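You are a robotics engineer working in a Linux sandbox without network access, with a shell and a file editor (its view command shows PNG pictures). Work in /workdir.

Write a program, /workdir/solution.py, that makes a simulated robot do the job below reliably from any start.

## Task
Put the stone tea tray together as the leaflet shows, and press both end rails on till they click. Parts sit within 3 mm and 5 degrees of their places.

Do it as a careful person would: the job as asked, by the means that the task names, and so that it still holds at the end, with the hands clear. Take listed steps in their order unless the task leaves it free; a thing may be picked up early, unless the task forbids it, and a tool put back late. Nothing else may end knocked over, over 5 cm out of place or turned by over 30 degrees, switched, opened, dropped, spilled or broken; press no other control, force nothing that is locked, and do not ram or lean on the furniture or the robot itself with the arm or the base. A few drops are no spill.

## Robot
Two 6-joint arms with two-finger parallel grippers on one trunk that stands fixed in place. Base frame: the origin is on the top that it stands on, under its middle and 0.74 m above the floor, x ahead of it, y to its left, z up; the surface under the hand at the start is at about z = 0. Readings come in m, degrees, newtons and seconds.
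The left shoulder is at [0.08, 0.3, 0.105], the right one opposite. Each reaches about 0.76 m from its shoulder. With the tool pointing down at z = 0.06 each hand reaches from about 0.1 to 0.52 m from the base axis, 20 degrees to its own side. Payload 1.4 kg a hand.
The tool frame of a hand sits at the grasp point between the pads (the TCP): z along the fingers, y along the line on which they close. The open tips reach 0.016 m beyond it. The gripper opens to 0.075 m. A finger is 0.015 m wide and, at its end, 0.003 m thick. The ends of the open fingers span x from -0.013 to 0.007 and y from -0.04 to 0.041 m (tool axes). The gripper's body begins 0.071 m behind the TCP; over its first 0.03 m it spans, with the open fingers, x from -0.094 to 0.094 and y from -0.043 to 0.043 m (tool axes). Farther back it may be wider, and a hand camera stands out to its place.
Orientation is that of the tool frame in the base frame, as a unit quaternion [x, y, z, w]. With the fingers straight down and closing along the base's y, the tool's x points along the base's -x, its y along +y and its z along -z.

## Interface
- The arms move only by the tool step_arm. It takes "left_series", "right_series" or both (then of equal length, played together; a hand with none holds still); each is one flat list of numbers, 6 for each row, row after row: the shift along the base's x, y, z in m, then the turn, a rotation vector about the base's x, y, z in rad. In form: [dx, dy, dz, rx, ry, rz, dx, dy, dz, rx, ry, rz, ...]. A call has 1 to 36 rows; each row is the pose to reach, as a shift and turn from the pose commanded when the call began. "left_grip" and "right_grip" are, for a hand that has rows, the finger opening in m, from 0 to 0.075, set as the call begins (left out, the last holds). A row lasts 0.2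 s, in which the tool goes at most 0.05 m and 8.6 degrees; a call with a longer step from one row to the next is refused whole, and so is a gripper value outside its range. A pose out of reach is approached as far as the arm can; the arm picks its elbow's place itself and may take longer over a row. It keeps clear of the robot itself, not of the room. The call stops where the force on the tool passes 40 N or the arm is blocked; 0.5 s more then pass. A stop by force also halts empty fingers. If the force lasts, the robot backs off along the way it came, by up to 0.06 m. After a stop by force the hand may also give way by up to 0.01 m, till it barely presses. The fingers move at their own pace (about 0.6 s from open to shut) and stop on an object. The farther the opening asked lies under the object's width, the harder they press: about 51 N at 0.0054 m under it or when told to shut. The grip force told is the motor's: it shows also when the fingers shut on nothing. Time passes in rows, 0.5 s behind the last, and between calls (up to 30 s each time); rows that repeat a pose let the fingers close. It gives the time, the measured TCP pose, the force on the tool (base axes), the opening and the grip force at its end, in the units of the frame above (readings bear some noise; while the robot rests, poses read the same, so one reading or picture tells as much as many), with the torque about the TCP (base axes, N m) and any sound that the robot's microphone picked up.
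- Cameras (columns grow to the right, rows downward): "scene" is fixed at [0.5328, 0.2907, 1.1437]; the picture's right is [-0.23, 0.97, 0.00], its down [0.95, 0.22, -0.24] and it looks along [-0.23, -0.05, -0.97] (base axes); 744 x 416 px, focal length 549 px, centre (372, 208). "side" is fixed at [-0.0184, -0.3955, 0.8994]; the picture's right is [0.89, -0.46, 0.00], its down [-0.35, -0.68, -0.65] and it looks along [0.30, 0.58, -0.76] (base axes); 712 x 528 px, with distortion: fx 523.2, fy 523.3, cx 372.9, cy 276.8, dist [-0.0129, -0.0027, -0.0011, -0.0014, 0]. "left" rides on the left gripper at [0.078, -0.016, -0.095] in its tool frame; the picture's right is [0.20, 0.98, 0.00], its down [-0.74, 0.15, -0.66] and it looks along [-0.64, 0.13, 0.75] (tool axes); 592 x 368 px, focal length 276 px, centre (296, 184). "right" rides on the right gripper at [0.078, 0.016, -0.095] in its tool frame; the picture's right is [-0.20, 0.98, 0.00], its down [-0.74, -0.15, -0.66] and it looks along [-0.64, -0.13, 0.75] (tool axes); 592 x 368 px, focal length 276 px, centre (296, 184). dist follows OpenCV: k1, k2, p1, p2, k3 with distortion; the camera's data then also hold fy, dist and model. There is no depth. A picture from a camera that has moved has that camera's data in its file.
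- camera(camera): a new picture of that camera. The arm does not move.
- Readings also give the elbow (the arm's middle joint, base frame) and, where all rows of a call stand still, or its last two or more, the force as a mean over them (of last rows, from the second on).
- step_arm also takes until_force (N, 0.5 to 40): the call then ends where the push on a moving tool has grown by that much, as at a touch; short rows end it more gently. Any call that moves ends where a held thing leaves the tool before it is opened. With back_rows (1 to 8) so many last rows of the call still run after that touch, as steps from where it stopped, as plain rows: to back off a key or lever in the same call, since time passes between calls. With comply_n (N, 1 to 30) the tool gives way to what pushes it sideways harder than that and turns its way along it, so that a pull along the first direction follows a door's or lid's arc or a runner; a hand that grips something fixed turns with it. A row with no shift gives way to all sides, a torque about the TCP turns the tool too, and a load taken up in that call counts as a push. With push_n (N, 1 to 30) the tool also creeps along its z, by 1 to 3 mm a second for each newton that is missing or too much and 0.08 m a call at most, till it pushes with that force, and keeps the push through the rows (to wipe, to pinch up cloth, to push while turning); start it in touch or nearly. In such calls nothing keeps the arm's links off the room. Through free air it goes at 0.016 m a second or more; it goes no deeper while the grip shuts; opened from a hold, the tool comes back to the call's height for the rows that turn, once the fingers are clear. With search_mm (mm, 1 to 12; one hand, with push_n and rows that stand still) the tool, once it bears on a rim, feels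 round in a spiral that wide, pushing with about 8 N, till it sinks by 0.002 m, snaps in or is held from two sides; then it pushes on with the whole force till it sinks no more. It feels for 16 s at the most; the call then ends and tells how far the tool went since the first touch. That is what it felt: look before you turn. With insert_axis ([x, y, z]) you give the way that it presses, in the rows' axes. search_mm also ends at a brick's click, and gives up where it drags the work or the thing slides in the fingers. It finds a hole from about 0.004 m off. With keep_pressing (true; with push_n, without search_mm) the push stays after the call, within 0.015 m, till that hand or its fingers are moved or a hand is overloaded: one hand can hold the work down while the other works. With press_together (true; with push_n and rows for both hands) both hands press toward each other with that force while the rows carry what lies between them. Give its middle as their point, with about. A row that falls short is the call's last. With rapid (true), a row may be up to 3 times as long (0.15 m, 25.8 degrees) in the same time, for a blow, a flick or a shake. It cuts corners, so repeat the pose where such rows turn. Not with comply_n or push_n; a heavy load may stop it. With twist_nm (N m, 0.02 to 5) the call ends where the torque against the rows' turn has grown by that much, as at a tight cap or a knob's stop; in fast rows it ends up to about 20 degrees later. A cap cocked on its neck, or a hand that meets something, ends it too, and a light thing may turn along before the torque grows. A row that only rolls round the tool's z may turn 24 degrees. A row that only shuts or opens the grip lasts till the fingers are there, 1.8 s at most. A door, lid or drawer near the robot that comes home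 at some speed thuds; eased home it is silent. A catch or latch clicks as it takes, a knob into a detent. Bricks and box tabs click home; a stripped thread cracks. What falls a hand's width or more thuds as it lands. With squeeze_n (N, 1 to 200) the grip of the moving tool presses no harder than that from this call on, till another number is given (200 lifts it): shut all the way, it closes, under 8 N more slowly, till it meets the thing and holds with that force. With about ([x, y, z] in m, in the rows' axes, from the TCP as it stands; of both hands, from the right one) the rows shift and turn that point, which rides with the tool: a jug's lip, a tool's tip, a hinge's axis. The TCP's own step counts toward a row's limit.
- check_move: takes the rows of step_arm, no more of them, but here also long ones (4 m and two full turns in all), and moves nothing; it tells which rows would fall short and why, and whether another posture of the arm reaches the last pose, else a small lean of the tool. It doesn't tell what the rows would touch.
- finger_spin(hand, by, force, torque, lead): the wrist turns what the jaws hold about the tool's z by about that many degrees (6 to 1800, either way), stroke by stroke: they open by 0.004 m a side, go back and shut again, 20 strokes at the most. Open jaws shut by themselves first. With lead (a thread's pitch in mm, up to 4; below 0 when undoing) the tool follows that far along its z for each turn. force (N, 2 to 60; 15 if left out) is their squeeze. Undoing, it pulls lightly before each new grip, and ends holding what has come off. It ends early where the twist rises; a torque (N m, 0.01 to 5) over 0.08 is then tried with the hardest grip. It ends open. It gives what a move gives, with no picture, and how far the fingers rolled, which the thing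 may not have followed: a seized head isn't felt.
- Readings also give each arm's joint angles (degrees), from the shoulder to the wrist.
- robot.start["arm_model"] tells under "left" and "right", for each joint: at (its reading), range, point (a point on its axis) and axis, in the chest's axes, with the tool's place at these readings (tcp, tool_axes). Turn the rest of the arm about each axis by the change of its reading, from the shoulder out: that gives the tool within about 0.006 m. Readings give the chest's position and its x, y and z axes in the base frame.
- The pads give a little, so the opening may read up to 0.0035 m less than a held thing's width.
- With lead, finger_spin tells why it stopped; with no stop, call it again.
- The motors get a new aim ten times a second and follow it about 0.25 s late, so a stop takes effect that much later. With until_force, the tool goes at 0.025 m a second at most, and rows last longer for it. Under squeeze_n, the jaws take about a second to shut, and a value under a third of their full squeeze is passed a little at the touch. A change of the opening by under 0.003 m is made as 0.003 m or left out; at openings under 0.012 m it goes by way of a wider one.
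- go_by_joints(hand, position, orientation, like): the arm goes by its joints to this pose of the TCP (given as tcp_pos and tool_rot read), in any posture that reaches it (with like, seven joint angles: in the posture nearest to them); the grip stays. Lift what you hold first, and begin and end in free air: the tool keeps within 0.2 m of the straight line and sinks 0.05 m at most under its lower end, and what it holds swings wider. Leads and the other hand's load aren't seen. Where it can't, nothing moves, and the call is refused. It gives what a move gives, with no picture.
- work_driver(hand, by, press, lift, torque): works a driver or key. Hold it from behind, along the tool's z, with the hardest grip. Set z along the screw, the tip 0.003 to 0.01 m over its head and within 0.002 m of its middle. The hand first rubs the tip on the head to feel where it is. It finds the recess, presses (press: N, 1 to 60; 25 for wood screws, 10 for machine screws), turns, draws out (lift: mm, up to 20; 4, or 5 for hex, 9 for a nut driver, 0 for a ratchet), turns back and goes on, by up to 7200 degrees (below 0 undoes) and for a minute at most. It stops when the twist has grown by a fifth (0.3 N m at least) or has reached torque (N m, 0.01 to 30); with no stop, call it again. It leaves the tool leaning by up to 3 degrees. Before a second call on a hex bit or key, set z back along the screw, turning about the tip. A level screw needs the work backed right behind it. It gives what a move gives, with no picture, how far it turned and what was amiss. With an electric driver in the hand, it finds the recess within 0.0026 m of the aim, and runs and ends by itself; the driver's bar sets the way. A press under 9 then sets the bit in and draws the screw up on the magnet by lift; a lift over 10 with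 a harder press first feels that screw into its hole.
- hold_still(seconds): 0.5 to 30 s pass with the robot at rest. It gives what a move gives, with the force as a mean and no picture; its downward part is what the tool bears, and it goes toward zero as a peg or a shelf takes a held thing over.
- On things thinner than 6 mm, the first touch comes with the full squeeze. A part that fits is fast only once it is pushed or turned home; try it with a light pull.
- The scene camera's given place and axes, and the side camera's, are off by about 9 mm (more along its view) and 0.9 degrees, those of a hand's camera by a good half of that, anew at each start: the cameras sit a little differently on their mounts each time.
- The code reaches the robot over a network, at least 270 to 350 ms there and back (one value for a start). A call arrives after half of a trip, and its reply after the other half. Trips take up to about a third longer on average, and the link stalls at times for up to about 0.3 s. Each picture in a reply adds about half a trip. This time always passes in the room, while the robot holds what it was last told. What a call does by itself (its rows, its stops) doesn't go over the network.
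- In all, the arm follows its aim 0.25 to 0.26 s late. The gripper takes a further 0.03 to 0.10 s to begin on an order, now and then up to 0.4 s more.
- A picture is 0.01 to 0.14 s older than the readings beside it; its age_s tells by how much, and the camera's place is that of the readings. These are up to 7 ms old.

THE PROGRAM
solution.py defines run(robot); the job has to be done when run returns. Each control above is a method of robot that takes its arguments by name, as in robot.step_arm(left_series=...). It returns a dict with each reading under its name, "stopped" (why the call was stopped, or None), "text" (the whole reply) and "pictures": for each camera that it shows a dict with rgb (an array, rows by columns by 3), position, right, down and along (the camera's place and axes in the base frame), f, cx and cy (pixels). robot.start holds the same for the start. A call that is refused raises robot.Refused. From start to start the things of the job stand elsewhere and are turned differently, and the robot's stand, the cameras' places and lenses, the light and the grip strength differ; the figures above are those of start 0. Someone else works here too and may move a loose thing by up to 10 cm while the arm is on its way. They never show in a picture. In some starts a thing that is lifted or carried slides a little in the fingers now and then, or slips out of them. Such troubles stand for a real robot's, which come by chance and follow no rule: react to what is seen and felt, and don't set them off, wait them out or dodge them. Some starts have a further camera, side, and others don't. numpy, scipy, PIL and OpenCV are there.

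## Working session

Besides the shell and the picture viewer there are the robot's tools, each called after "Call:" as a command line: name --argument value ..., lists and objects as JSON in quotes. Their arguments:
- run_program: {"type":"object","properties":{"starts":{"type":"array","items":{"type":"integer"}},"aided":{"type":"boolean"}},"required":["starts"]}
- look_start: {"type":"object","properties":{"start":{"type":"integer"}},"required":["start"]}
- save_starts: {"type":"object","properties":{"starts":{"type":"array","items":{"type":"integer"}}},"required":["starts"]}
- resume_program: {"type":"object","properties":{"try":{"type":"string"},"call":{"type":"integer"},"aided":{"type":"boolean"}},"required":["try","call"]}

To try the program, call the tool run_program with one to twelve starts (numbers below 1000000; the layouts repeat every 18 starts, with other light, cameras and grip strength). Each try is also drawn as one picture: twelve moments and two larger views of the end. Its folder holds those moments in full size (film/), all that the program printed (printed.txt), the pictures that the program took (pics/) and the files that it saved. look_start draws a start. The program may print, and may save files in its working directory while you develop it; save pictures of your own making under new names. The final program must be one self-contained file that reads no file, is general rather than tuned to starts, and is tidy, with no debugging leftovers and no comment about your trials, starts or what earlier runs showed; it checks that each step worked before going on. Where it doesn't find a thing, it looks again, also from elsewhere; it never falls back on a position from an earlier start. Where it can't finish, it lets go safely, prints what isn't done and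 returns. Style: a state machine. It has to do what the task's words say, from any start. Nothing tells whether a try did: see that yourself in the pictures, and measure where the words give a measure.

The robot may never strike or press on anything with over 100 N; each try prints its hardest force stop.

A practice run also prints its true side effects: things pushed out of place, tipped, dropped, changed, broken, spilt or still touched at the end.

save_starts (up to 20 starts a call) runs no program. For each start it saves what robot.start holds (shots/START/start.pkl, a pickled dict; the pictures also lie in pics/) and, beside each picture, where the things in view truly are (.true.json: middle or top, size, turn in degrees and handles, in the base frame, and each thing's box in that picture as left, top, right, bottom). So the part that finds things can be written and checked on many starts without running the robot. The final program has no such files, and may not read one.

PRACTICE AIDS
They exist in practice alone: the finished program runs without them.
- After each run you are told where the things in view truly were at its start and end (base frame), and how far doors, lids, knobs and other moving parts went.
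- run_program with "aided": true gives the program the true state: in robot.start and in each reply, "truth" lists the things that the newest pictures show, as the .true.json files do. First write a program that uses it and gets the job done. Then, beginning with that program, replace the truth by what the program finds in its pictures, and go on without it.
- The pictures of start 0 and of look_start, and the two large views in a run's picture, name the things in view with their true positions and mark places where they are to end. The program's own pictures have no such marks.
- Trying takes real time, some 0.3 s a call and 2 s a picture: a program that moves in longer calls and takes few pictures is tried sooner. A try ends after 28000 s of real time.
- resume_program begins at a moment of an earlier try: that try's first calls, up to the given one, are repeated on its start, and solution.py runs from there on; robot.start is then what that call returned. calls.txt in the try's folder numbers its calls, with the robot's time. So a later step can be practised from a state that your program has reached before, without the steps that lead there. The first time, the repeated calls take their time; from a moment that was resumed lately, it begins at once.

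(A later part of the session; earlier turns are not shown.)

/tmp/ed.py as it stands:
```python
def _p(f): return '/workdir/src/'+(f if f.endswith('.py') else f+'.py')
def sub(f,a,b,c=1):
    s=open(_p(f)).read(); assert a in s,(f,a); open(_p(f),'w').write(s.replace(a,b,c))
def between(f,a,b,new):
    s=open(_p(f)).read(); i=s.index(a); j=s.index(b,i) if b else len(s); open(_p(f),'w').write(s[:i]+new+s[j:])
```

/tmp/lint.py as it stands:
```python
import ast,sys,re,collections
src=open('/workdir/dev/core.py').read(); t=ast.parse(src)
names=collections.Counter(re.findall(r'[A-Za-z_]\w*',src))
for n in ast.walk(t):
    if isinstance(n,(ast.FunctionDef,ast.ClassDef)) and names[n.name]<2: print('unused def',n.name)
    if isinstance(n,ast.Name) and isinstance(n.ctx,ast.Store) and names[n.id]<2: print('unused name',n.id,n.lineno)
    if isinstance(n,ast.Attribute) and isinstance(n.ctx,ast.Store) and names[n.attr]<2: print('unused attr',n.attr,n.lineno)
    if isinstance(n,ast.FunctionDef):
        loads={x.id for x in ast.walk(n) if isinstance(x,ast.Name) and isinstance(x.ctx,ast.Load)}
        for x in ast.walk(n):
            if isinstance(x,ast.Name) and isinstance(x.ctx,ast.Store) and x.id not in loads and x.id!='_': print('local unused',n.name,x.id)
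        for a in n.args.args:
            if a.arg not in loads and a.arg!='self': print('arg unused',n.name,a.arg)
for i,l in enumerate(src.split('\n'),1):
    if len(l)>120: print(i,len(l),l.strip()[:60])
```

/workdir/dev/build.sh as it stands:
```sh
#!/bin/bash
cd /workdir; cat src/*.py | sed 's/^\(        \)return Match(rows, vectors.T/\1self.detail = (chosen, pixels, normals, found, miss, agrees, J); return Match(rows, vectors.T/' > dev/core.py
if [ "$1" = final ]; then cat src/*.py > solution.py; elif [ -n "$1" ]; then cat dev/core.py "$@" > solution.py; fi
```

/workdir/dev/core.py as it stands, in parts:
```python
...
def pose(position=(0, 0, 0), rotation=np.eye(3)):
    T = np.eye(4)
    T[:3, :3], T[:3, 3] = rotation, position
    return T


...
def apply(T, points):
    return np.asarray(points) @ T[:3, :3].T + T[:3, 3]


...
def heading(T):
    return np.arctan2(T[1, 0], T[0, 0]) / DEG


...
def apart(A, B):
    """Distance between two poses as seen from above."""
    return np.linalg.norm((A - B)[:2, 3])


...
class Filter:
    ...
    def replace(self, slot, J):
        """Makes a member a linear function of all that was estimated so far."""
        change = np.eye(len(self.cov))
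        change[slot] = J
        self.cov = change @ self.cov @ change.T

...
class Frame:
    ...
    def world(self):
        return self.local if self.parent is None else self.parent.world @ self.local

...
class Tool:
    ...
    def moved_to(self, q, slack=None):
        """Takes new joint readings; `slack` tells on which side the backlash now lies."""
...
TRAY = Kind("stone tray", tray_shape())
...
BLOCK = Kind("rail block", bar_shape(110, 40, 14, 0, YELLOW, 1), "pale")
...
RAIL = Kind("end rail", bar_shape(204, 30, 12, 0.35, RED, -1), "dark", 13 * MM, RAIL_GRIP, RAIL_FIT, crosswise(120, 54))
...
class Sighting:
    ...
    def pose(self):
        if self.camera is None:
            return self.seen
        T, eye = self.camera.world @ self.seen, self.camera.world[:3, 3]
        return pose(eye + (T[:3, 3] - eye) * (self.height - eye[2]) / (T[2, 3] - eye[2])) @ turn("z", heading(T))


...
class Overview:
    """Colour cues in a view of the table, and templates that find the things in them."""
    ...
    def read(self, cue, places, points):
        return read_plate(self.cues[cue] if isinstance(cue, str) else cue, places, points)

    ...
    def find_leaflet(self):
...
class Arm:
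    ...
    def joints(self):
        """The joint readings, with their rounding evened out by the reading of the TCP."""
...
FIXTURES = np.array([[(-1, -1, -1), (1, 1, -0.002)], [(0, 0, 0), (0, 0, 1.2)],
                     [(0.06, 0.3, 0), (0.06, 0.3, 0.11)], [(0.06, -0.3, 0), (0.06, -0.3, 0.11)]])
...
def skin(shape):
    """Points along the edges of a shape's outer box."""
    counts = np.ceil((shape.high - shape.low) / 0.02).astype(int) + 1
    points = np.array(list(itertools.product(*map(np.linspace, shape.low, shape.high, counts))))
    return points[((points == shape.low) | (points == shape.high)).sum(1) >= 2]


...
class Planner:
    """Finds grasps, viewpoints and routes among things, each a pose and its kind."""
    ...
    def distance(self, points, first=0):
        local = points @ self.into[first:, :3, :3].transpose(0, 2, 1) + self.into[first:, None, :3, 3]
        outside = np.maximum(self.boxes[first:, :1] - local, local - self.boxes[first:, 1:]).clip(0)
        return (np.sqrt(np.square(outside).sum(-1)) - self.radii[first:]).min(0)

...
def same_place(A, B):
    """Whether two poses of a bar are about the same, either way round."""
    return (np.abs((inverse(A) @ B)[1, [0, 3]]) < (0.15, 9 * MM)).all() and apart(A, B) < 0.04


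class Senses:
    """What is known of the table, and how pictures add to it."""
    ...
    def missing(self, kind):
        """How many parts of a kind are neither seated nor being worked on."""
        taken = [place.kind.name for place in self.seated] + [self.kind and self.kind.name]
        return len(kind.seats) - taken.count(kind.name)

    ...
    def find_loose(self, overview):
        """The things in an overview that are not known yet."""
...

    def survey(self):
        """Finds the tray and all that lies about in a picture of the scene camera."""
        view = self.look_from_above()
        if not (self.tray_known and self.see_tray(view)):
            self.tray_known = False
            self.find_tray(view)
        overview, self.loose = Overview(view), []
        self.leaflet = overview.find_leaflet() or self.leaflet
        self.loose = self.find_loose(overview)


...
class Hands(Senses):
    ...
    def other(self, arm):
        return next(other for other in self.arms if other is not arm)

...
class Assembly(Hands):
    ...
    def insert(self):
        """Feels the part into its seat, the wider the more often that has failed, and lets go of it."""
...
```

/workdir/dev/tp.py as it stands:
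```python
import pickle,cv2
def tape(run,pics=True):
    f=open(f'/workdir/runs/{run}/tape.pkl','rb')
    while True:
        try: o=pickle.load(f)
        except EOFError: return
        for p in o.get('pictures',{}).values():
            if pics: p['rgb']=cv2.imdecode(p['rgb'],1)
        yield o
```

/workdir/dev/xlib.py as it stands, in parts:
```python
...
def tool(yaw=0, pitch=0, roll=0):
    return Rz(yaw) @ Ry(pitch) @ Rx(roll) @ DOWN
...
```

```bash
cd /workdir; for r in 220 238; do echo == $r; grep -E "survey|pull\?|SETBACK|DRAW|insist|plan end" runs/050_start$r/log.txt | awk '!(/pull\?/ && /None$/ && c++>3)' | cut -c1-260 | head -70; done
```

```text
== 220
7 22    survey leaflet drip(384,329,1|114) pale(379,-466,150|118) pale(385,-163,175|118) pale(390,-76,175|118) pale(381,-212,0|118) pale(434,-375,0|118) bear(391,453,3|117) bear(332,525,17|115) dark(352,-258,174|92) dark(427,-312,178|91) end (140,113,81|91) en
44 157    pull? tray [411.  90.] lean 90 (np.float64(2.6725296095402253), array([-22.,  23.]))
44 157 DRAW_TRAY
52 174       insist left [-22.4  22.1   0.1] lead [ 0.  -0.6  0.7  0.6 -0.   0.1] q [-40.   8. 112.  62.   1. -62.] [3.5, -3.0, 1.8] 0.014
53 176       insist left [-21.5  20.8   0.1] lead [ 0.1 -0.8  1.   2.4 -0.   0.2] q [-39.   6. 114.  60.   1. -62.] [5.2, -3.6, 1.3] 0.0144
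54 177       insist left [-21.3  20.3  -0.1] lead [ 0.2 -1.1  1.4  5.1 -0.   0.2] q [-39.   5. 115.  59.   1. -62.] [6.4, -4.7, 0.5] 0.0146
55 179       insist left [-21.2  18.9   0.1] lead [ 0.1 -0.9  1.3  9.2  0.2  0.5] q [-39.   3. 117.  57.   0. -62.] [8.8, -6.5, -1.1] 0.015
56 180       insist left [-19.   16.5   0.1] lead [ 0.  -1.3  2.  12.8  0.5  0.8] q [-39.   2. 118.  57.   0. -62.] [11.1, -7.8, -2.8] 0.015
57 182       insist left [-14.5  13.6  -0.1] lead [ 0.  -0.9  1.8 15.8  0.9  1.3] q [-39.   2. 119.  57.   0. -63.] [11.6, -7.4, -3.0] 0.0148
58 184       insist left [-5.6  6.4 -0.8] lead [-0.1 -0.5  1.8 16.3  1.5  1.8] q [-39.   1. 119.  60.  -0. -63.] [11.1, -7.8, -3.9] 0.0142
59 185       insist left [-3.5  6.  -1. ] lead [ 0.2 -0.3  1.8 17.1  1.8  2. ] q [-39.   2. 119.  61.   0. -63.] [10.2, -7.5, 2.8] 0.0142
60 186       insist left [-2.   3.5 -1.1] lead [ 0.1  0.   1.8 17.4  2.2  2.4] q [-39.   2. 119.  61.   0. -63.] [11.3, -7.7, -2.2] 0.014
61 188       insist left [-1.9  3.5 -1.1] lead [ 0.2  0.2  2.  17.8  2.5  2.7] q [-39.   2. 119.  61.   0. -62.] [10.3, -7.0, -3.0] 0.014
62 189       insist left [-1.9  3.4 -1.1] lead [ 0.2  0.4  2.  18.2  2.8  3. ] q [-39.   2. 119.  61.   0. -62.] [11.4, -7.3, -1.2] 0.014
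63 190       insist left [-2.   3.1 -1.1] lead [ 0.2  0.4  2.3 18.4  3.   3.1] q [-39.   2. 119.  61.   0. -62.] [9.4, -7.0, -0.3] 0.014
69 210    survey leaflet drip(391,334,1|108) pale(390,-464,150|118) pale(399,-70,175|118) pale(395,-158,175|118) pale(388,-207,0|117) bear(399,459,3|117) pale(445,-369,2|116) bear(341,530,18|116) dark(364,-252,173|92) end (149,118,81|90) dark(437,-307,178|89) 
72 222    pull? tray [391. 103.] lean 30 (np.float64(1.4916159328305632), array([-12.,   7.]))
72 222 DRAW_TRAY
78 234       insist left [-11.4   6.9   0.3] lead [-0.2 -0.6  0.6  0.8  0.   0.2] q [-40.   3. 118.  61.   0. -62.] [4.8, -1.8, 1.9] 0.014
79 236       insist left [-10.2   5.5   0.2] lead [-0.6 -0.7  0.8  2.8 -0.1  0.5] q [-40.   1. 120.  60.   1. -62.] [5.8, -1.4, 0.5] 0.0144
80 237       insist left [-9.9  5.3  0.2] lead [-0.9 -0.8  1.   4.4 -0.3  0.8] q [-40.   1. 120.  60.   1. -62.] [7.7, -0.5, -1.1] 0.0144
81 239       insist left [-9.6  5.4  0.2] lead [-1.1 -0.7  1.   6.2 -0.5  1.1] q [-40.   1. 120.  60.   1. -62.] [10.0, -1.6, -0.9] 0.0144
82 240       insist left [-9.5  5.3  0.1] lead [-1.1 -0.7  1.   7.9 -1.   1.2] q [-40.   1. 120.  60.   1. -62.] [9.1, -1.5, -2.4] 0.0144
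83 242       insist left [-9.2  5.1  0. ] lead [-1.2 -0.7  1.1  9.6 -1.4  1.3] q [-40.   1. 120.  60.   1. -62.] [10.1, -0.5, -2.4] 0.0144
84 243       insist left [-8.7  4.7  0.1] lead [-1.1 -0.7  1.1 11.2 -2.   1.2] q [-41.   1. 120.  60.   1. -62.] [11.7, -1.4, -3.5] 0.0144
85 245       insist left [-7.6  4.5  0.1] lead [-1.  -0.6  1.1 12.6 -2.5  1.1] q [-41.   1. 120.  60.   1. -61.] [12.2, -1.0, -2.6] 0.0144
86 246       insist left [-5.2  3.9 -0.1] lead [-0.9 -0.5  1.1 13.5 -2.8  0.7] q [-41.   1. 120.  61.   1. -61.] [11.7, -2.2, -3.8] 0.0144
87 248       insist left [-1.9  3.1 -0.1] lead [-0.7 -0.5  1.1 13.9 -2.6  0.5] q [-41.   1. 120.  61.   0. -61.] [12.3, -2.3, -5.0] 0.014
93 267    survey leaflet drip(394,334,1|109) pale(389,-462,150|118) pale(400,-71,174|118) pale(394,-158,174|118) pale(442,-369,2|118) pale(390,-207,0|117) bear(399,458,2|116) bear(337,528,18|115) end (149,118,81|91) dark(361,-253,174|91) dark(438,-307,178|88) 
95 277    pull? tray [384. 104.] lean 30 (np.float64(1.5851470233988212), array([-19.,  11.]))
95 277 DRAW_TRAY
101 291       insist left [-18.5  11.1   0.1] lead [-0.3 -0.8  0.9  0.7 -0.   0.3] q [-41.   1. 119.  61.   1. -61.] [4.1, -0.7, 1.6] 0.014
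102 292       insist left [-17.1   9.8   0.2] lead [-0.7 -0.8  0.9  3.  -0.1  0.9] q [-41.  -1. 122.  59.   1. -61.] [6.6, -1.7, 0.4] 0.0144
103 294       insist left [-16.3   9.4   0.3] lead [-0.7 -1.   1.1  6.3 -1.2  1. ] q [-42.  -2. 123.  58.   2. -60.] [10.2, -1.7, 0.7] 0.0148
104 295       insist left [-16.    9.    0.4] lead [-0.8 -1.2  1.2  9.2 -2.1  1.2] q [-42.  -2. 123.  58.   2. -60.] [11.4, -3.3, -1.3] 0.0148
105 297       insist left [-15.6   8.4   0.4] lead [-1.  -1.3  1.3 11.9 -2.9  1.5] q [-42.  -2. 123.  58.   2. -60.] [13.2, -3.3, -3.3] 0.0148
106 298       insist left [-9.1  7.2  0.2] lead [-1.  -1.3  1.4 13.3 -2.8  1.4] q [-42.  -2. 123.  59.   1. -60.] [11.6, -4.0, -4.2] 0.0144
107 300       insist left [-2.3  4.8 -0.1] lead [-0.9 -1.1  1.4 13.6 -2.1  1.2] q [-42.  -3. 123.  61.   0. -59.] [12.2, -3.1, -2.9] 0.014
108 301       insist left [-2.3  4.6 -0.1] lead [-0.9 -0.9  1.5 14.4 -1.7  1.1] q [-42.  -3. 123.  61.   0. -59.] [11.9, -4.9, -3.9] 0.014
109 302       insist left [ 2.2  2.4 -0.4] lead [-0.7 -0.7  1.4 14.1 -1.1  0.7] q [-42.  -3. 123.  62.   0. -59.] [10.7, -3.8, -3.4] 0.014
115 322    survey leaflet drip(394,334,1|106) pale(387,-464,151|118) pale(395,-158,175|118) pale(398,-72,175|118) pale(446,-371,1|118) pale(390,-206,0|117) bear(398,457,2|117) bear(337,528,18|115) end (149,117,81|92) dark(437,-308,178|92) dark(361,-253,173|91)
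117 332    pull? tray [365. 110.] lean 20 None
147 391    pull? tray [365. 109.] lean 20 None
173 455    pull? tray [364. 109.] lean 20 None
195 514    pull? tray [364. 109.] lean 20 None
321 842 SETBACK the right arm was stopped: stopped in row 8 (right hand): the held thing left the tool; the commanded pose is now the measured one
328 858    survey leaflet pale(389,-464,151|118) pale(442,-369,1|118) dark(362,-253,174|93) end (149,116,81|91) dark(440,-307,177|90) rail(215,-67,88|109)
392 1017    survey leaflet pale(392,-465,151|118) end (149,118,81|93) dark(437,-308,177|92) dark(361,-253,174|92) rail(215,-67,88|108)
588 1409    plan end rail left cost 6.0  lean 20 off 40 roll 0 at [148. 118.  11.]
636 1568 SETBACK the end rail is not in sight
638 1577    survey leaflet rail(215,-62,88|108)
660 1598    plan end rail left cost 3.6  lean 0 off 70 roll 0 at [216. 187.  13.]
== 238
7 22    survey leaflet drip(374,345,4|128) pale(452,-351,3|118) pale(401,-445,153|118) pale(394,-145,177|118) pale(390,-193,1|117) pale(394,-60,177|117) bear(307,539,20|116) bear(376,470,4|115) dark(442,-290,0|92) dark(362,-241,176|91) end (138,121,83|84) end 
45 154    pull? tray [412.  97.] lean 90 (np.float64(1.533333923210577), array([-19.,  11.]))
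45 154 DRAW_TRAY
51 168       insist left [-18.5  10.6   0.2] lead [-0.2 -0.9  1.   0.4  0.   0.2] q [-40.   8. 112.  62.   1. -61.] [5.4, -1.2, 1.1] 0.0139
52 170       insist left [-17.4   9.5  -0.2] lead [-0.7 -0.9  1.2  2.6 -0.   0.8] q [-40.   6. 114.  60.   1. -62.] [7.9, -1.6, 0.1] 0.0144
53 171       insist left [-16.9   9.    0. ] lead [-1.  -1.1  1.5  5.8 -0.4  1.3] q [-40.   4. 116.  58.   1. -61.] [9.2, -2.4, 0.0] 0.0147
54 173       insist left [-16.5   8.8   0.4] lead [-1.3 -1.3  1.7  8.6 -0.8  1.7] q [-40.   4. 116.  58.   1. -61.] [13.1, -3.2, -0.1] 0.0147
55 174       insist left [-14.6   8.4  -0. ] lead [-1.3 -1.1  1.6 11.4 -1.4  1.9] q [-40.   4. 117.  58.   1. -61.] [12.9, -2.9, -3.1] 0.0149
56 176       insist left [-12.8   7.8   0. ] lead [-1.3 -1.   1.6 13.8 -1.9  1.8] q [-40.   4. 117.  58.   1. -61.] [13.2, -2.9, -4.4] 0.0147
57 177       insist left [-4.4  5.4 -0.4] lead [-1.  -0.8  1.6 14.4 -1.8  1.3] q [-41.   4. 117.  60.   1. -60.] [12.1, -4.1, -4.3] 0.0144
58 178       insist left [-4.4  5.2 -0.3] lead [-0.9 -0.6  1.5 15.6 -1.8  1. ] q [-41.   4. 117.  60.   1. -60.] [11.4, -4.8, -4.2] 0.0142
59 180       insist left [ 1.3  2.5 -0.5] lead [-0.7 -0.5  1.6 15.1 -1.2  0.9] q [-41.   4. 117.  62.   0. -60.] [11.4, -5.3, -3.8] 0.0141
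65 199    survey leaflet drip(393,341,3|128) pale(400,-450,152|118) pale(452,-356,1|118) pale(399,-149,175|118) pale(394,-196,0|118) pale(401,-64,175|117) bear(331,536,18|115) bear(392,466,3|115) dark(444,-296,-1|93) dark(370,-245,175|91) end (151,122,82|83) e
68 210    pull? tray [394. 102.] lean 30 None
107 286    pull? tray [394. 102.] lean 30 None
133 362    pull? tray [394. 103.] lean 30 None
155 426    pull? tray [393. 102.] lean 30 None
323 872 SETBACK the pale slat is not under the hand
328 886    survey leaflet pale(393,-386,150|118) dark(444,-295,-1|92) dark(368,-244,175|90) end (150,123,82|84) end (226,188,92|37) rail(216,-58,89|108)
375 1011    survey leaflet dark(447,-296,0|92) dark(369,-245,175|91) end (150,121,82|84) end (226,191,92|40) rail(217,-59,91|106)
378 1022    pull? tray [393. 102.] lean 30 (np.float64(5.617974688410191), array([-7., 12.]))
378 1022 DRAW_TRAY
387 1049       insist left [-7.3 11.3  0.1] lead [ 0.8 -1.1  1.   0.2  0.  -0.9] q [-23.  -3. 124.  62.   1. 103.] [1.5, -4.5, 0.2] 0.0139
388 1051       insist left [-5.9  9.3  0.3] lead [ 0.9 -1.4  0.7  2.4  1.8 -0.9] q [-22.  -5. 126.  60.  -1. 101.] [4.3, -9.0, 0.0] 0.0141
389 1052       insist left [-5.7  8.9  0.3] lead [ 1.1 -1.6  0.6  4.2  3.  -1. ] q [-22.  -5. 126.  60.  -1. 101.] [4.4, -9.0, 0.2] 0.0142
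390 1054       insist left [-5.5  8.7  0.5] lead [ 1.2 -1.8  0.4  5.9  4.3 -1. ] q [-22.  -5. 126.  60.  -1. 101.] [6.2, -10.6, -1.8] 0.0142
391 1055       insist left [-5.5  7.   0.5] lead [ 1.1 -1.9  0.1  7.6  5.3 -0.6] q [-21.  -5. 127.  60.  -1. 100.] [8.1, -10.1, -4.9] 0.0142
392 1056       insist left [-5.1  5.9  0.2] lead [ 1.  -1.9 -0.2  9.1  6.3 -0.3] q [-21.  -5. 127.  60.  -1. 100.] [8.0, -9.3, -6.3] 0.0142
393 1058       insist left [-4.4  4.1  0.4] lead [ 0.9 -2.  -0.3 10.3  6.8  0. ] q [-21.  -5. 127.  60.  -0. 100.] [6.8, -9.3, -5.7] 0.0142
394 1059       insist left [-2.   0.4  0.4] lead [ 0.8 -2.  -0.3 10.4  6.5  0.2] q [-21.  -5. 126.  62.   1. 100.] [5.8, -9.0, -6.9] 0.0141
400 1078    survey leaflet dark(366,-244,175|91) dark(444,-296,-1|88) end (150,122,82|83) rail(216,-55,90|107)
403 1091    pull? tray [389. 109.] lean 30 (np.float64(3.524310478866591), array([-28.,  16.]))
403 1091 DRAW_TRAY
412 1121       insist left [-27.3  15.9   0.2] lead [ 0.5 -1.1  0.8  0.6 -0.  -0.5] q [-15.  -5. 129.  58.  -9.  94.] [5.1, -3.3, -0.9] 0.0139
413 1122       insist left [-25.7  15.    0.2] lead [ 0.7 -1.3  0.6  3.2  0.6 -0.8] q [-14.  -7. 131.  57. -10.  93.] [5.6, -7.0, -1.9] 0.0144
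414 1124       insist left [-25.1  13.8   0.1] lead [ 0.9 -2.   0.7  6.4  1.6 -1.1] q [-14.  -8. 132.  56. -11.  93.] [8.0, -9.6, -5.5] 0.0146
415 1125       insist left [-17.2   7.6   0.4] lead [ 0.8 -2.   0.3  8.8  1.9 -1.4] q [-13. -10. 133.  56. -10.  92.] [8.7, -9.1, -6.1] 0.0146
416 1127       insist left [-9.7  2.4  0.2] lead [ 0.8 -2.   0.2 10.4  1.8 -1.8] q [-13. -12. 134.  58.  -9.  92.] [10.0, -8.8, -7.0] 0.0146
417 1128       insist left [-6.5 -0.4  0.4] lead [ 0.4 -1.8  0.1 11.3  1.6 -1.8] q [-12. -12. 134.  59.  -9.  91.] [9.2, -7.5, -8.1] 0.0142
418 1130       insist left [-3.6 -1.9 -0.1] lead [ 0.1 -1.5 -0.  11.6  1.3 -1.7] q [-12. -12. 134.  59.  -9.  91.] [10.0, -7.0, -7.9] 0.0141
419 1131       insist left [-2.9 -1.4 -0. ] lead [-0.1 -1.3 -0.2 12.   1.2 -1.8] q [-12. -12. 134.  60.  -9.  91.] [10.2, -5.2, -6.4] 0.0141
425 1150    survey leaflet dark(443,-296,-1|91) dark(371,-244,174|89) end (150,123,82|85) rail(217,-57,89|109)
552 1392    plan end rail left cost 6.0  lean 20 off 40 roll 0 at [148. 121.  11.]
559 1416 SETBACK the left arm was stopped: stopped in row 6 (left hand): the held thing left the tool; the commanded pose is now the measured one
564 1432    survey leaflet rail(216,-54,89|108)
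587 1455    plan end rail right cost 2.9 relay lean 0 off 45 roll 0 at [181. 148.   6.]
600 1506 SETBACK the hand stays 6 mm from its place at the end rail
605 1525    survey leaflet rail(216,-59,89|107)
613 1549    plan end rail right cost 7.1 relay lean 8 off 72 roll 6 at [182. 148.   7.]
624 1597 SETBACK the right arm has no clear way
627 1603 SETBACK the right arm was stopped: stopped in row 8 (right hand): the held thing left the tool; the commanded pose is now the measured one
632 1618    survey leaflet end (169,74,90|85) rail(217,-53,89|107)
657 1649    plan end rail right cost 2.1 relay lean 0 off 45 roll 0 at [165.  73.   0.]
694 1781    plan end rail left cost 6.0  lean 20 off 40 roll 0 at [216. 547.  12.]
725 1872    survey leaflet rail(216,-55,89|104)
744 1931 SETBACK the end rail is not in sight
746 1939    survey leaflet rail(217,-58,90|107)
776 1960    plan end rail left cost 3.6  lean 0 off 70 roll 0 at [217. 191.  14.]
```

View /workdir/runs/050_start220/film.png

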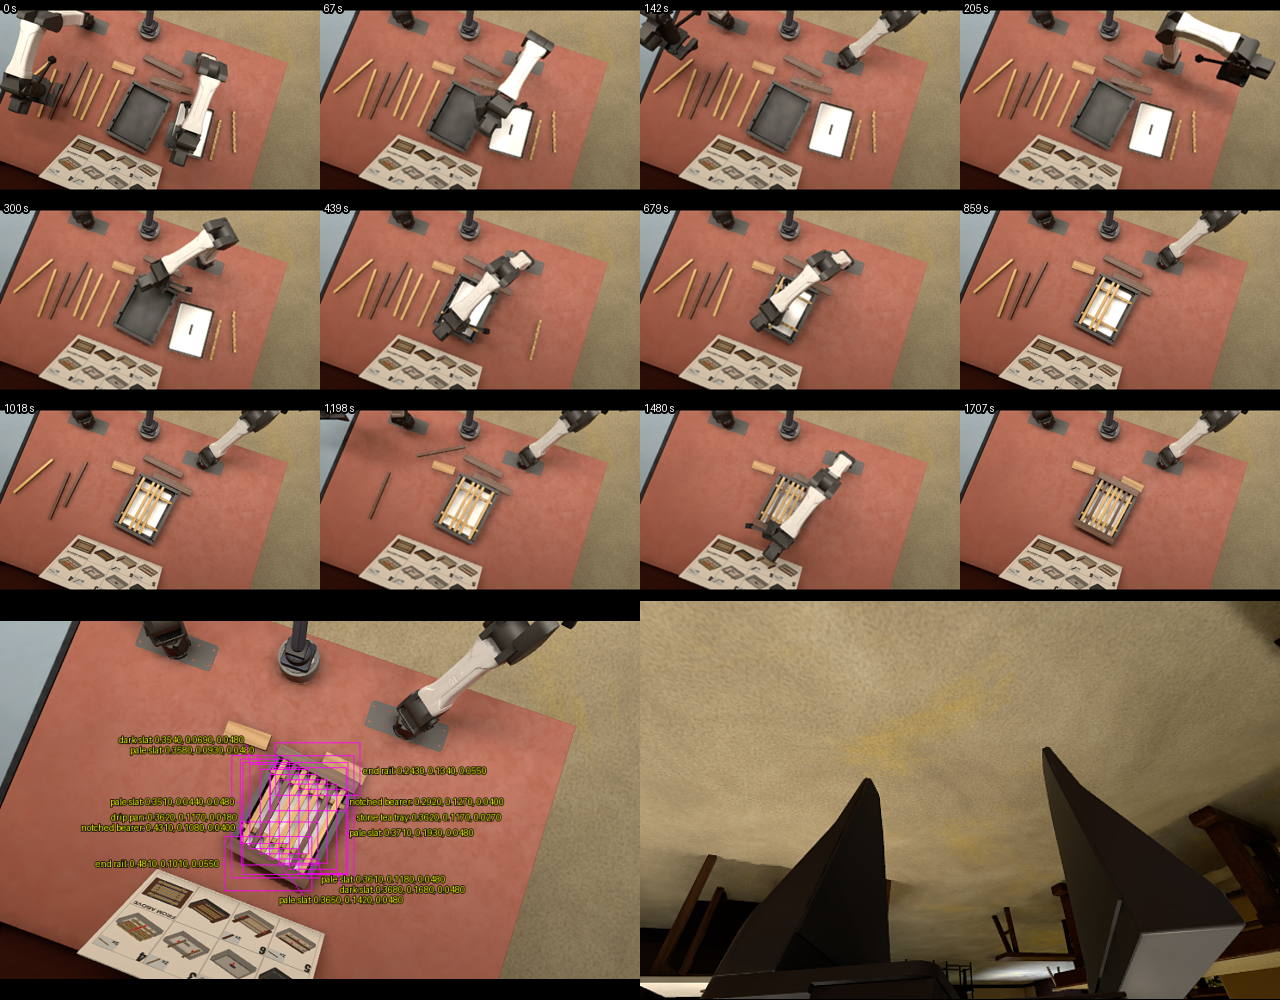

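```bash
cd /workdir; grep -n -A22 "^class Sighting" src/d_survey.py; for r in 220 256 274 222 240; do echo == $r; grep -E "pull\?|SETBACK|DRAW|plan end" runs/050_start$r/log.txt | awk '!(/pull\?/ && /None$/ && c++>1)' | cut -c1-200 | head -30; grep survey runs/050_start$r/log.txt | sed 's/\(pale\|dark\|bear\|drip\)([^)]*) \?//g' | head -4; done
```

```text
9:class Sighting:
10-    """A thing as a fixed camera saw it; its place follows what is learnt about that camera."""
11-
12-    def __init__(self, kind, T, score=1.0, camera=None, to_camera=np.eye(4)):
13-        self.kind, self.score, self.camera = kind, score, camera
14-        self.seen, self.height = to_camera @ T, T[2, 3]
15-
16-    @property
17-    def pose(self):
18-        if self.camera is None:
19-            return self.seen
20-        T, eye = self.camera.world @ self.seen, self.camera.world[:3, 3]
21-        return pose(eye + (T[:3, 3] - eye) * (self.height - eye[2]) / (T[2, 3] - eye[2])) @ turn("z", heading(T))
22-
23-
24-def plate_points():
25-    return PLATE_ORIGIN + PLATE_STEP * np.stack(np.meshgrid(*map(np.arange, PLATE_SIZE), indexing="ij"), -1)
26-
27-
28-def paint_plate(plate, corners, value):
29-    cells = ((corners[:, :2] - PLATE_ORIGIN) / PLATE_STEP).round().astype(np.int32)
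30-    cv2.fillConvexPoly(plate, cv2.convexHull(np.ascontiguousarray(cells[:, ::-1])), value)
31-
== 220
44 157    pull? tray [411.  90.] lean 90 (np.float64(2.6725296095402253), array([-22.,  23.]))
44 157 DRAW_TRAY
72 222    pull? tray [391. 103.] lean 30 (np.float64(1.4916159328305632), array([-12.,   7.]))
72 222 DRAW_TRAY
95 277    pull? tray [384. 104.] lean 30 (np.float64(1.5851470233988212), array([-19.,  11.]))
95 277 DRAW_TRAY
117 332    pull? tray [365. 110.] lean 20 None
147 391    pull? tray [365. 109.] lean 20 None
321 842 SETBACK the right arm was stopped: stopped in row 8 (right hand): the held thing left the tool; the commanded pose is now the measured one
588 1409    plan end rail left cost 6.0  lean 20 off 40 roll 0 at [148. 118.  11.]
636 1568 SETBACK the end rail is not in sight
660 1598    plan end rail left cost 3.6  lean 0 off 70 roll 0 at [216. 187.  13.]
7 22    survey leaflet end (140,113,81|91) end (218,176,90|73) rail(206,-67,88|108)
69 210    survey leaflet end (149,118,81|90) end (227,249,92|43) rail(216,-67,88|108)
93 267    survey leaflet end (149,118,81|91) rail(215,-67,88|109)
115 322    survey leaflet end (149,117,81|92) rail(215,-59,88|111)
== 256
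44 153    pull? tray [413.  92.] lean 90 (np.float64(2.680931930305217), array([-22.,  23.]))
44 153 DRAW_TRAY
68 212    pull? tray [391. 105.] lean 30 None
115 302    pull? tray [392. 105.] lean 30 None
129 346 SETBACK the bearer stays 26 mm above its seat
508 1272    plan end rail left cost 13.1  lean 30 off 37 roll 0 at [149. 120.  11.]
568 1385    plan end rail left cost 0.5  lean 0 off 45 roll 0 at [225. 186.  13.]
7 22    survey leaflet end (144,117,82|89) end (219,181,92|77) rail(213,-57,89|109)
66 202    survey leaflet end (151,118,82|90) end (226,185,92|43) rail(218,-62,89|109)
146 393    survey leaflet end (151,118,82|90) end (228,185,92|41) rail(218,-59,89|109)
== 274
45 152    pull? tray [412.  93.] lean 90 (np.float64(2.686325299081915), array([-22.,  23.]))
45 152 DRAW_TRAY
70 212    pull? tray [390. 108.] lean 30 None
107 284    pull? tray [390. 108.] lean 30 None
522 1248    plan end rail left cost 14.4  lean 30 off 37 roll 0 at [223. 187.  12.]
545 1338 SETBACK the end rail lies 10 mm off its seat
545 1338    plan end rail left cost 15.0  lean 30 off 62 roll 0 at [509.  87.  59.]
623 1452    plan end rail left cost 0.5  lean 0 off 45 roll 0 at [147. 120.  11.]
637 1499 SETBACK the end rail stays 14 mm above its seat
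7 22    survey leaflet end (136,119,82|94) end (211,188,92|81) rail(208,-57,90|113)
67 201    survey leaflet end (147,118,81|93) end (223,191,92|60) rail(217,-55,90|112)
584 1438    survey leaflet end (146,117,81|94) rail(223,186,93|114) rail(216,-60,89|113)
== 222
48 156    pull? tray [ 416. -203.] lean 30 (np.float64(0.9848032553655802), array([-31.,  -8.]))
48 156 DRAW_TRAY
73 222    pull? tray [ 388. -205.] lean 10 None
109 296    pull? tray [ 388. -204.] lean 10 None
177 488 SETBACK the right arm was stopped: stopped in row 7 (right hand): the held thing left the tool; the commanded pose is now the measured one
471 978    plan end rail right cost 4.5  lean 10 off 42 roll 6 at [ 188. -366.   15.]
522 1087    plan end rail right cost 0.5  lean 0 off 45 roll 0 at [ 169. -112.   14.]
6 20    survey leaflet end (177,-360,82|76) end (152,-106,105|66)
70 208    survey leaflet end (188,-364,81|72) end (166,-116,105|66)
182 502    survey leaflet end (189,-365,81|71) end (166,-114,105|64)
214 593    survey leaflet end (188,-371,81|72) end (166,-116,105|66)
== 240
44 150    pull? tray [ 416. -205.] lean 30 (np.float64(0.9720127925669256), array([-31.,  -8.]))
44 150 DRAW_TRAY
71 216    pull? tray [ 387. -207.] lean 10 None
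111 310    pull? tray [ 389. -208.] lean 10 None
460 956    plan end rail right cost 3.9  lean 10 off 67 roll 0 at [ 187. -371.   14.]
517 1073    plan end rail right cost 0.5  lean 0 off 45 roll 0 at [ 169. -116.   14.]
6 20    survey leaflet end (177,-380,81|76) end (161,-125,104|72)
64 193    survey leaflet end (184,-367,81|79) end (166,-116,104|74)
```

```bash
cd /workdir; python3 - <<'E'
exec(open('/tmp/ed.py').read())
sub('g_senses','''        overview, self.loose = Overview(view), []
        self.leaflet = overview.find_leaflet() or self.leaflet
        self.loose = self.find_loose(overview)
''','''        overview, earlier, self.loose = Overview(view), self.loose, []
        self.leaflet = overview.find_leaflet() or self.leaflet
        self.loose = self.find_loose(overview)
        for thing in earlier:
            if self.tray_known and self.beside_tray(thing):
                self.recall(thing)
''')
sub('g_senses','''    def survey(self):
''','''    def beside_tray(self, thing):
        points = apply(thing.pose, skin(thing.kind.shape))
        return Planner([(self.tray.world, TRAY)]).distance(points, len(FIXTURES)).min() < 0.025

    def recall(self, thing):
        """Keeps the last sighting of a thing that now shows faintly or not at all, unless it is seen elsewhere."""
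        alike = [other for other in self.loose if other.kind is thing.kind]
        faint = [other for other in alike if other.score < 0.7 * thing.score and apart(other.pose, thing.pose) < 0.08]
        clear = [other for other in alike if other not in faint]
        if len(clear) < self.missing(thing.kind) and not any(same_place(other.pose, thing.pose) for other in clear):
            self.loose = [other for other in self.loose if other not in faint] + [thing]

    def survey(self):
''')
E
dev/build.sh; python3 /tmp/lint.py; cat > dev/t14.py <<'E'
import sys,pickle; sys.path.insert(0,'/workdir/dev')
from core import *
from tp import tape
class R: pass
for run in sys.argv[1:]:
    r=R(); S=None; n=-1
    for o in tape(run):
        n+=1
        if S is None: r.start=o; S=Senses(r); continue
        if o.get('call',('',))[0]=='camera' and 'scene' in o['pictures']:
            if n>130: break
            r.camera=lambda camera:o
            for a in S.arms: a.reply=o; a.tool.moved_to(a.joints(),None)
            S.survey()
            print(run,n,S.tray_known,(S.tray.world[:2,3]*1e3).round(),len(S.loose),*['%s(%d,%d,%d|%d)' % (t.kind.name[:4], *(t.pose[:2, 3] * 1e3), heading(t.pose), t.score * 100) for t in S.loose if t.kind in (RAIL,BLOCK)])
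E
time python3 dev/t14.py 050_start220 050_start256 050_start222
```

```text
unused attr detail 747
747 171 self.detail = (chosen, pixels, normals, found, miss, agrees,
Traceback (most recent call last):
  File "/workdir/dev/t14.py", line 13, in <module>
    for a in S.arms: a.reply=o; a.tool.moved_to(a.joints(),None)
                                                ~~~~~~~~^^
  File "/workdir/dev/core.py", line 994, in joints
    side, read = SIDE[self.hand], self.reply[self.hand + "_joint angles"]
                                  ~~~~~~~~~~^^^^^^^^^^^^^^^^^^^^^^^^^^^^^
KeyError: 'left_joint angles'

real	0m0.553s
user	0m0.599s
sys	0m0.051s
```

```bash
cd /workdir; python3 - <<'E'
s=open('dev/t14.py').read()
s=s.replace("        if o.get('call'","        if 'left_joint angles' in o: last=o\n        if o.get('call'").replace("a.reply=o;","a.reply=last;")
open('dev/t14.py','w').write(s)
E
time python3 dev/t14.py 050_start220 050_start256 050_start222
```

```text
050_start220 7 True [402.  85.] 13 end (140,113,81|91) end (218,176,90|73) rail(206,-67,88|108)
050_start220 69 True [381.  95.] 13 end (139,110,81|90) rail(205,-74,88|107) end (217,175,90|73)
050_start220 93 True [374.  96.] 13 end (140,110,81|91) rail(205,-67,88|108) end (217,173,90|73)
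050_start220 115 True [356. 101.] 13 end (140,110,81|91) rail(206,-69,88|110) end (218,172,90|73)
050_start220 127 True [355. 102.] 13 end (138,114,81|50) rail(202,-72,87|108) end (218,176,89|73)
050_start256 7 True [407.  94.] 13 end (144,117,82|89) end (219,181,92|77) rail(213,-57,89|109)
050_start256 66 True [384. 105.] 13 end (143,116,82|89) rail(211,-64,90|108) end (218,179,92|77)
050_start256 80 True [386. 106.] 13 end (146,118,81|50) rail(213,-57,89|109) end (221,181,92|77)
050_start222 6 True [ 404. -197.] 12 end (177,-360,82|76) end (152,-106,105|66)
050_start222 70 True [ 376. -201.] 12 end (177,-361,81|72) end (154,-114,105|66)
050_start222 89 True [ 376. -204.] 10 end (154,-113,105|65) end (170,-365,85|47)
real	0m22.424s
user	0m23.861s
sys	0m0.212s
```

```bash
cd /workdir; awk '$1>=522 && $1<=584' runs/050_start274/log.txt | grep -v "pull?" | cut -c1-190 | head -120
```

```text
522 1248 APPROACH
522 1248    plan end rail left cost 14.4  lean 30 off 37 roll 0 at [223. 187.  12.]
525 1281     end rail OK q0.81/0.9/56 [-0.2  0.7 -0.2  2.4 -0.1  0.4] 
526 1284       glide [ -0.2  -1.7 -20.1] miss [-1.   0.7  0.3] dq [-0.1  5.   1.9 -4.8 -0.6  0.2] err [ 0.19 -0.08 -0.06  0.52 -0.06 -0.15]
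527 1284     end rail OK q0.91/1.0/48 [ 0.1  0.4  0.1  1.5 -0.1  0.1] 
527 1284 GRASP
529 1288       glide [-0.  0. 25.] miss [-1.5  0.4  0.3] dq [ 0.  -3.5 -4.1  7.7 -0.  -0. ] err [-0.03 -0.5   0.17  0.32  0.09  0.15]
529 1288 ALIGN
531 1294     end rail OK q0.66/1.0/29 q0.66/1.0/29 q0.90/1.0/30 [ 0.9  0.2 -1.2 -0.2  2.8 -0.2] 
531 1294     stone tray OK q0.86/0.7/99 q0.86/0.7/99 q0.86/0.7/99 [ 0.4  0.3  0.1  0.1 -0.   0.1] 
532 1296       glide [  1.5  -3.6 -11.8] miss [ 0.3  3.1 -1.1] dq [-1.   0.6  0.3 -1.3  2.7  1. ] err [ 0.23 -0.1   0.29  0.11  0.36  0.02]
533 1296     end rail OK q0.93/1.0/30 [ 0.  0.  0. -0. -0.  0.] 
533 1296     stone tray OK q0.86/0.7/80 q0.86/0.7/80 q0.86/0.7/80 [ 0.5  0.9 -0.3  0.1 -0.1  0.1] 
534 1299       glide [ 0.4 -2.1  0.9] miss [-0.1  1.6  0.5] dq [-0.1  0.1 -0.3 -0.2 -0.3 -0. ] err [ 0.09 -0.21  0.12  0.14  0.3   0.11]
535 1299     end rail OK q0.90/1.0/30 [ 0.  0.  0. -0. -0.  0.] 
535 1299     stone tray OK q0.83/0.6/80 q0.84/0.6/81 q0.84/0.6/81 [-0.2 -0.3  0.1  0.   0.  -0. ] 
535 1299 INSERT
537 1315       stroke (5, 18, -1.3) h 8.3 
538 1317       stroke (4, 13, -0.5) h 7.6 
539 1325       stroke (2, 3, 0) h 2.8 
540 1327       glide [-0.8 -1.2 -6.8] miss [0.4 0.9 6.5] dq [-0.  -0.2  2.3 -1.8 -0.6  0.7] err [-0.04 -0.45 -0.88  0.71  0.64 -0.73]
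540 1327    height 2.5 force [-2.0, 1.3, -1.6]
543 1332       glide [-0.  0. 30.] miss [ 0.5  0.8 -0.7] dq [ 0.2 -3.  -0.7  0.8 -0.7 -0.1] err [ 0.3   0.28 -0.43  0.29  0.1  -0.26]
543 1332 INSPECT
545 1338     stone tray OK q0.95/0.8/78 [-0.7  0.6 -0.1  0.1  0.1 -0. ] 
545 1338     end rail OK q0.51/0.9/78 q0.93/1.0/72 [-0.4 -1.1  4.2 -0.5 -3.1 -0.4] 
545 1338    off [ 1.  -0.5  4.2] ends z [-1.4  9.8]
545 1338 SETBACK the end rail lies 10 mm off its seat
545 1338 PLAN_MOVE
545 1338 APPROACH
545 1338    plan end rail left cost 15.0  lean 30 off 62 roll 0 at [509.  87.  59.]
547 1344     end rail OK q0.94/1.0/36 [-0.1 -0.4 -0.8  0.5  0.7 -1. ] 
548 1347       glide [ 1.8  2.9 -2. ] miss [-1.1  0.4  0.2] dq [ 0.7  2.5 -3.9  2.8 -1.1 -1.2] err [ 0.06 -0.48  0.94 -0.35 -0.2  -0.09]
549 1347     end rail OK q0.97/1.0/34 [-0.3 -0.1 -0.3  0.4  0.  -0.1] 
550 1350       glide [  1.3   0.2 -20.5] miss [-1.  -0.1  4.8] dq [ 0.  -0.2  5.1 -4.5  0.1 -0.2] err [-0.02 -0.89  0.63 -0.22 -0.08 -0.05]
551 1350     end rail OK q0.93/1.0/38 [ 0.1  0.1  0.  -0.1 -0.1  0.1] 
552 1352       glide [ 1.   0.2 -4.8] miss [-0.5  0.1  2.8] dq [ 0.   0.6 -0.2 -0.1  0.2  0.1] err [-0.03 -0.45  0.2   0.03  0.04  0.06]
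553 1352     end rail OK q0.87/1.0/42 [ 0.1  0.2 -0.1  0.  -0.1  0.1] 
554 1355       glide [ 0.3 -0.  -3. ] miss [ 0.1 -0.2  2. ] dq [-0.   0.3  0.  -0.2  0.   0.1] err [-0.03 -0.04 -0.36  0.25 -0.06 -0.06]
555 1355     end rail OK q0.88/1.0/43 [-0.   0.1 -0.  -0.  -0.1  0. ] 
555 1355 GRASP
557 1359       glide [-0.  0. 25.] miss [ -0.2   0.8 -24.3] dq [ 0.2 -3.3  1.1 -0.7 -0.7 -0.1] err [-0.12  1.62  1.9  -1.58  0.91  0.22]
557 1359 ALIGN
559 1362     end rail OK q0.92/1.0/20 [ 0.   0.1  0.1 -0.2  0.  -0. ] 
559 1362     stone tray OK q0.80/0.2/66 q0.84/0.5/66 q0.84/0.5/66 [ 1.2  0.8 -0.4  0.1  0.1 -0.1] 
560 1364       glide [ 1.   0.9 13.5] miss [-2.   1.3 -5. ] dq [ 0.8 -1.1  0.3 -0.1 -2.6 -0.6] err [ 0.05 -0.06  1.1  -0.24  0.07 -0.11]
561 1364     end rail OK q0.87/1.0/20 [ 0.  0.  0.  0.  0. -0.] 
561 1364     stone tray OK q0.85/0.6/75 q0.84/0.6/75 q0.84/0.6/75 [-1.1 -1.4  0.3 -0.1  0.1 -0. ] 
562 1367       glide [ 0.7 -2.4  5.3] miss [-1.2  1.8 -4.1] dq [-0.2 -0.3 -0.5 -0.1 -0.2  0.2] err [-0.08 -0.52  1.8  -0.97  0.19 -0.01]
563 1367     end rail OK q0.91/1.0/20 [ 0. -0. -0. -0. -0. -0.] 
563 1367     stone tray OK q0.84/0.6/75 q0.84/0.6/75 q0.84/0.6/75 [-0.2 -0.1 -0.  -0.   0.   0. ] 
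564 1370       glide [ 1.  -1.8  4.1] miss [-0.7  1.2 -0.6] dq [-0.1  0.4 -1.6  0.9 -0.2  0.1] err [ 0.07 -0.24  0.48 -0.06  0.18 -0.08]
565 1370     end rail OK q0.91/1.0/20 [ 0. -0.  0. -0. -0.  0.] 
565 1370     stone tray OK q0.85/0.6/79 q0.85/0.6/80 q0.85/0.6/80 [-0.3 -0.   0.2 -0.   0.1  0. ] 
565 1370 INSERT
567 1386       stroke (5, 18, -1.3) h 4.1 
568 1388       stroke (4, 13, -0.5) h 6.2 
569 1396       stroke (2, 3, 0) h 2.3 
570 1398       glide [-0.2 -1.9 -6.3] miss [0.  1.5 5.6] dq [-0.   0.4  1.1 -1.2 -0.7 -0. ] err [ 0.05 -0.74 -0.1   0.4   0.54  0.02]
570 1398    height 1.6 force [1.9, -0.4, 2.8]
573 1403       glide [-0.  0. 30.] miss [0.1 0.1 1.4] dq [ 0.   1.6 -9.8  8.2 -0.  -0. ] err [ 0.02 -0.25  0.19 -0.15 -0.02  0.05]
573 1403 INSPECT
575 1409     stone tray OK q0.95/0.8/78 [-0.3  0.1  0.1  0.   0.   0. ] 
575 1409     end rail OK q0.92/0.8/76 [ 0.1  0.2 -0.4 -0.   0.   0. ] 
575 1409    off [-0.2  0.1 -0.3] ends z [-0.3 -0.3]
575 1409 PRESS
577 1413     stone tray OK q0.98/1.0/40 [-0.1 -0.6  0.4 -0.1 -0.  -0. ] 
578 1416       glide [  2.    1.6 -21.9] miss [-1.4 -0.5  6.5] dq [ 0.3 -0.   5.  -4.9 -0.1 -0.3] err [-0.01 -0.89  0.17  0.17 -0.2   0.26]
579 1421    ! step_arm None heard: snap
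579 1421       press moved [-4.9  2.2 -6.6] lead [0.  7.9 4.7 7.7 0.9 0.1] q [-24.  39.  63.  58.  -6. -17.] [-1.4, 0.3, 22.2] lean 25
581 1427       glide [-0.  0. 30.] miss [-0.2  0.   2. ] dq [ 0.   0.9 -8.4  7.5 -0.  -0. ] err [ 0.02 -0.36  0.25 -0.16 -0.08  0.02]
581 1427 TAKE_STOCK
584 1438     stone tray OK q0.89/0.9/273 [-0.1  0.1  0.4  0.  -0.   0.1] 
584 1438    survey leaflet end (146,117,81|94) rail(223,186,93|114) rail(216,-60,89|113)
584 1438 CHOOSE
584 1438 EXAMINE
```

```bash
cd /workdir; dev/build.sh final; python3 -c "import solution"; cp solution.py /tmp/final_051.py; cp -r src /tmp/src_051; md5sum solution.py; grep -nE "open\(|pickle|truth|detail" solution.py; awk 'length>120' solution.py | wc -l
```

```text
810f14ba0508e3301ee89a69be3948b5  solution.py
0
```

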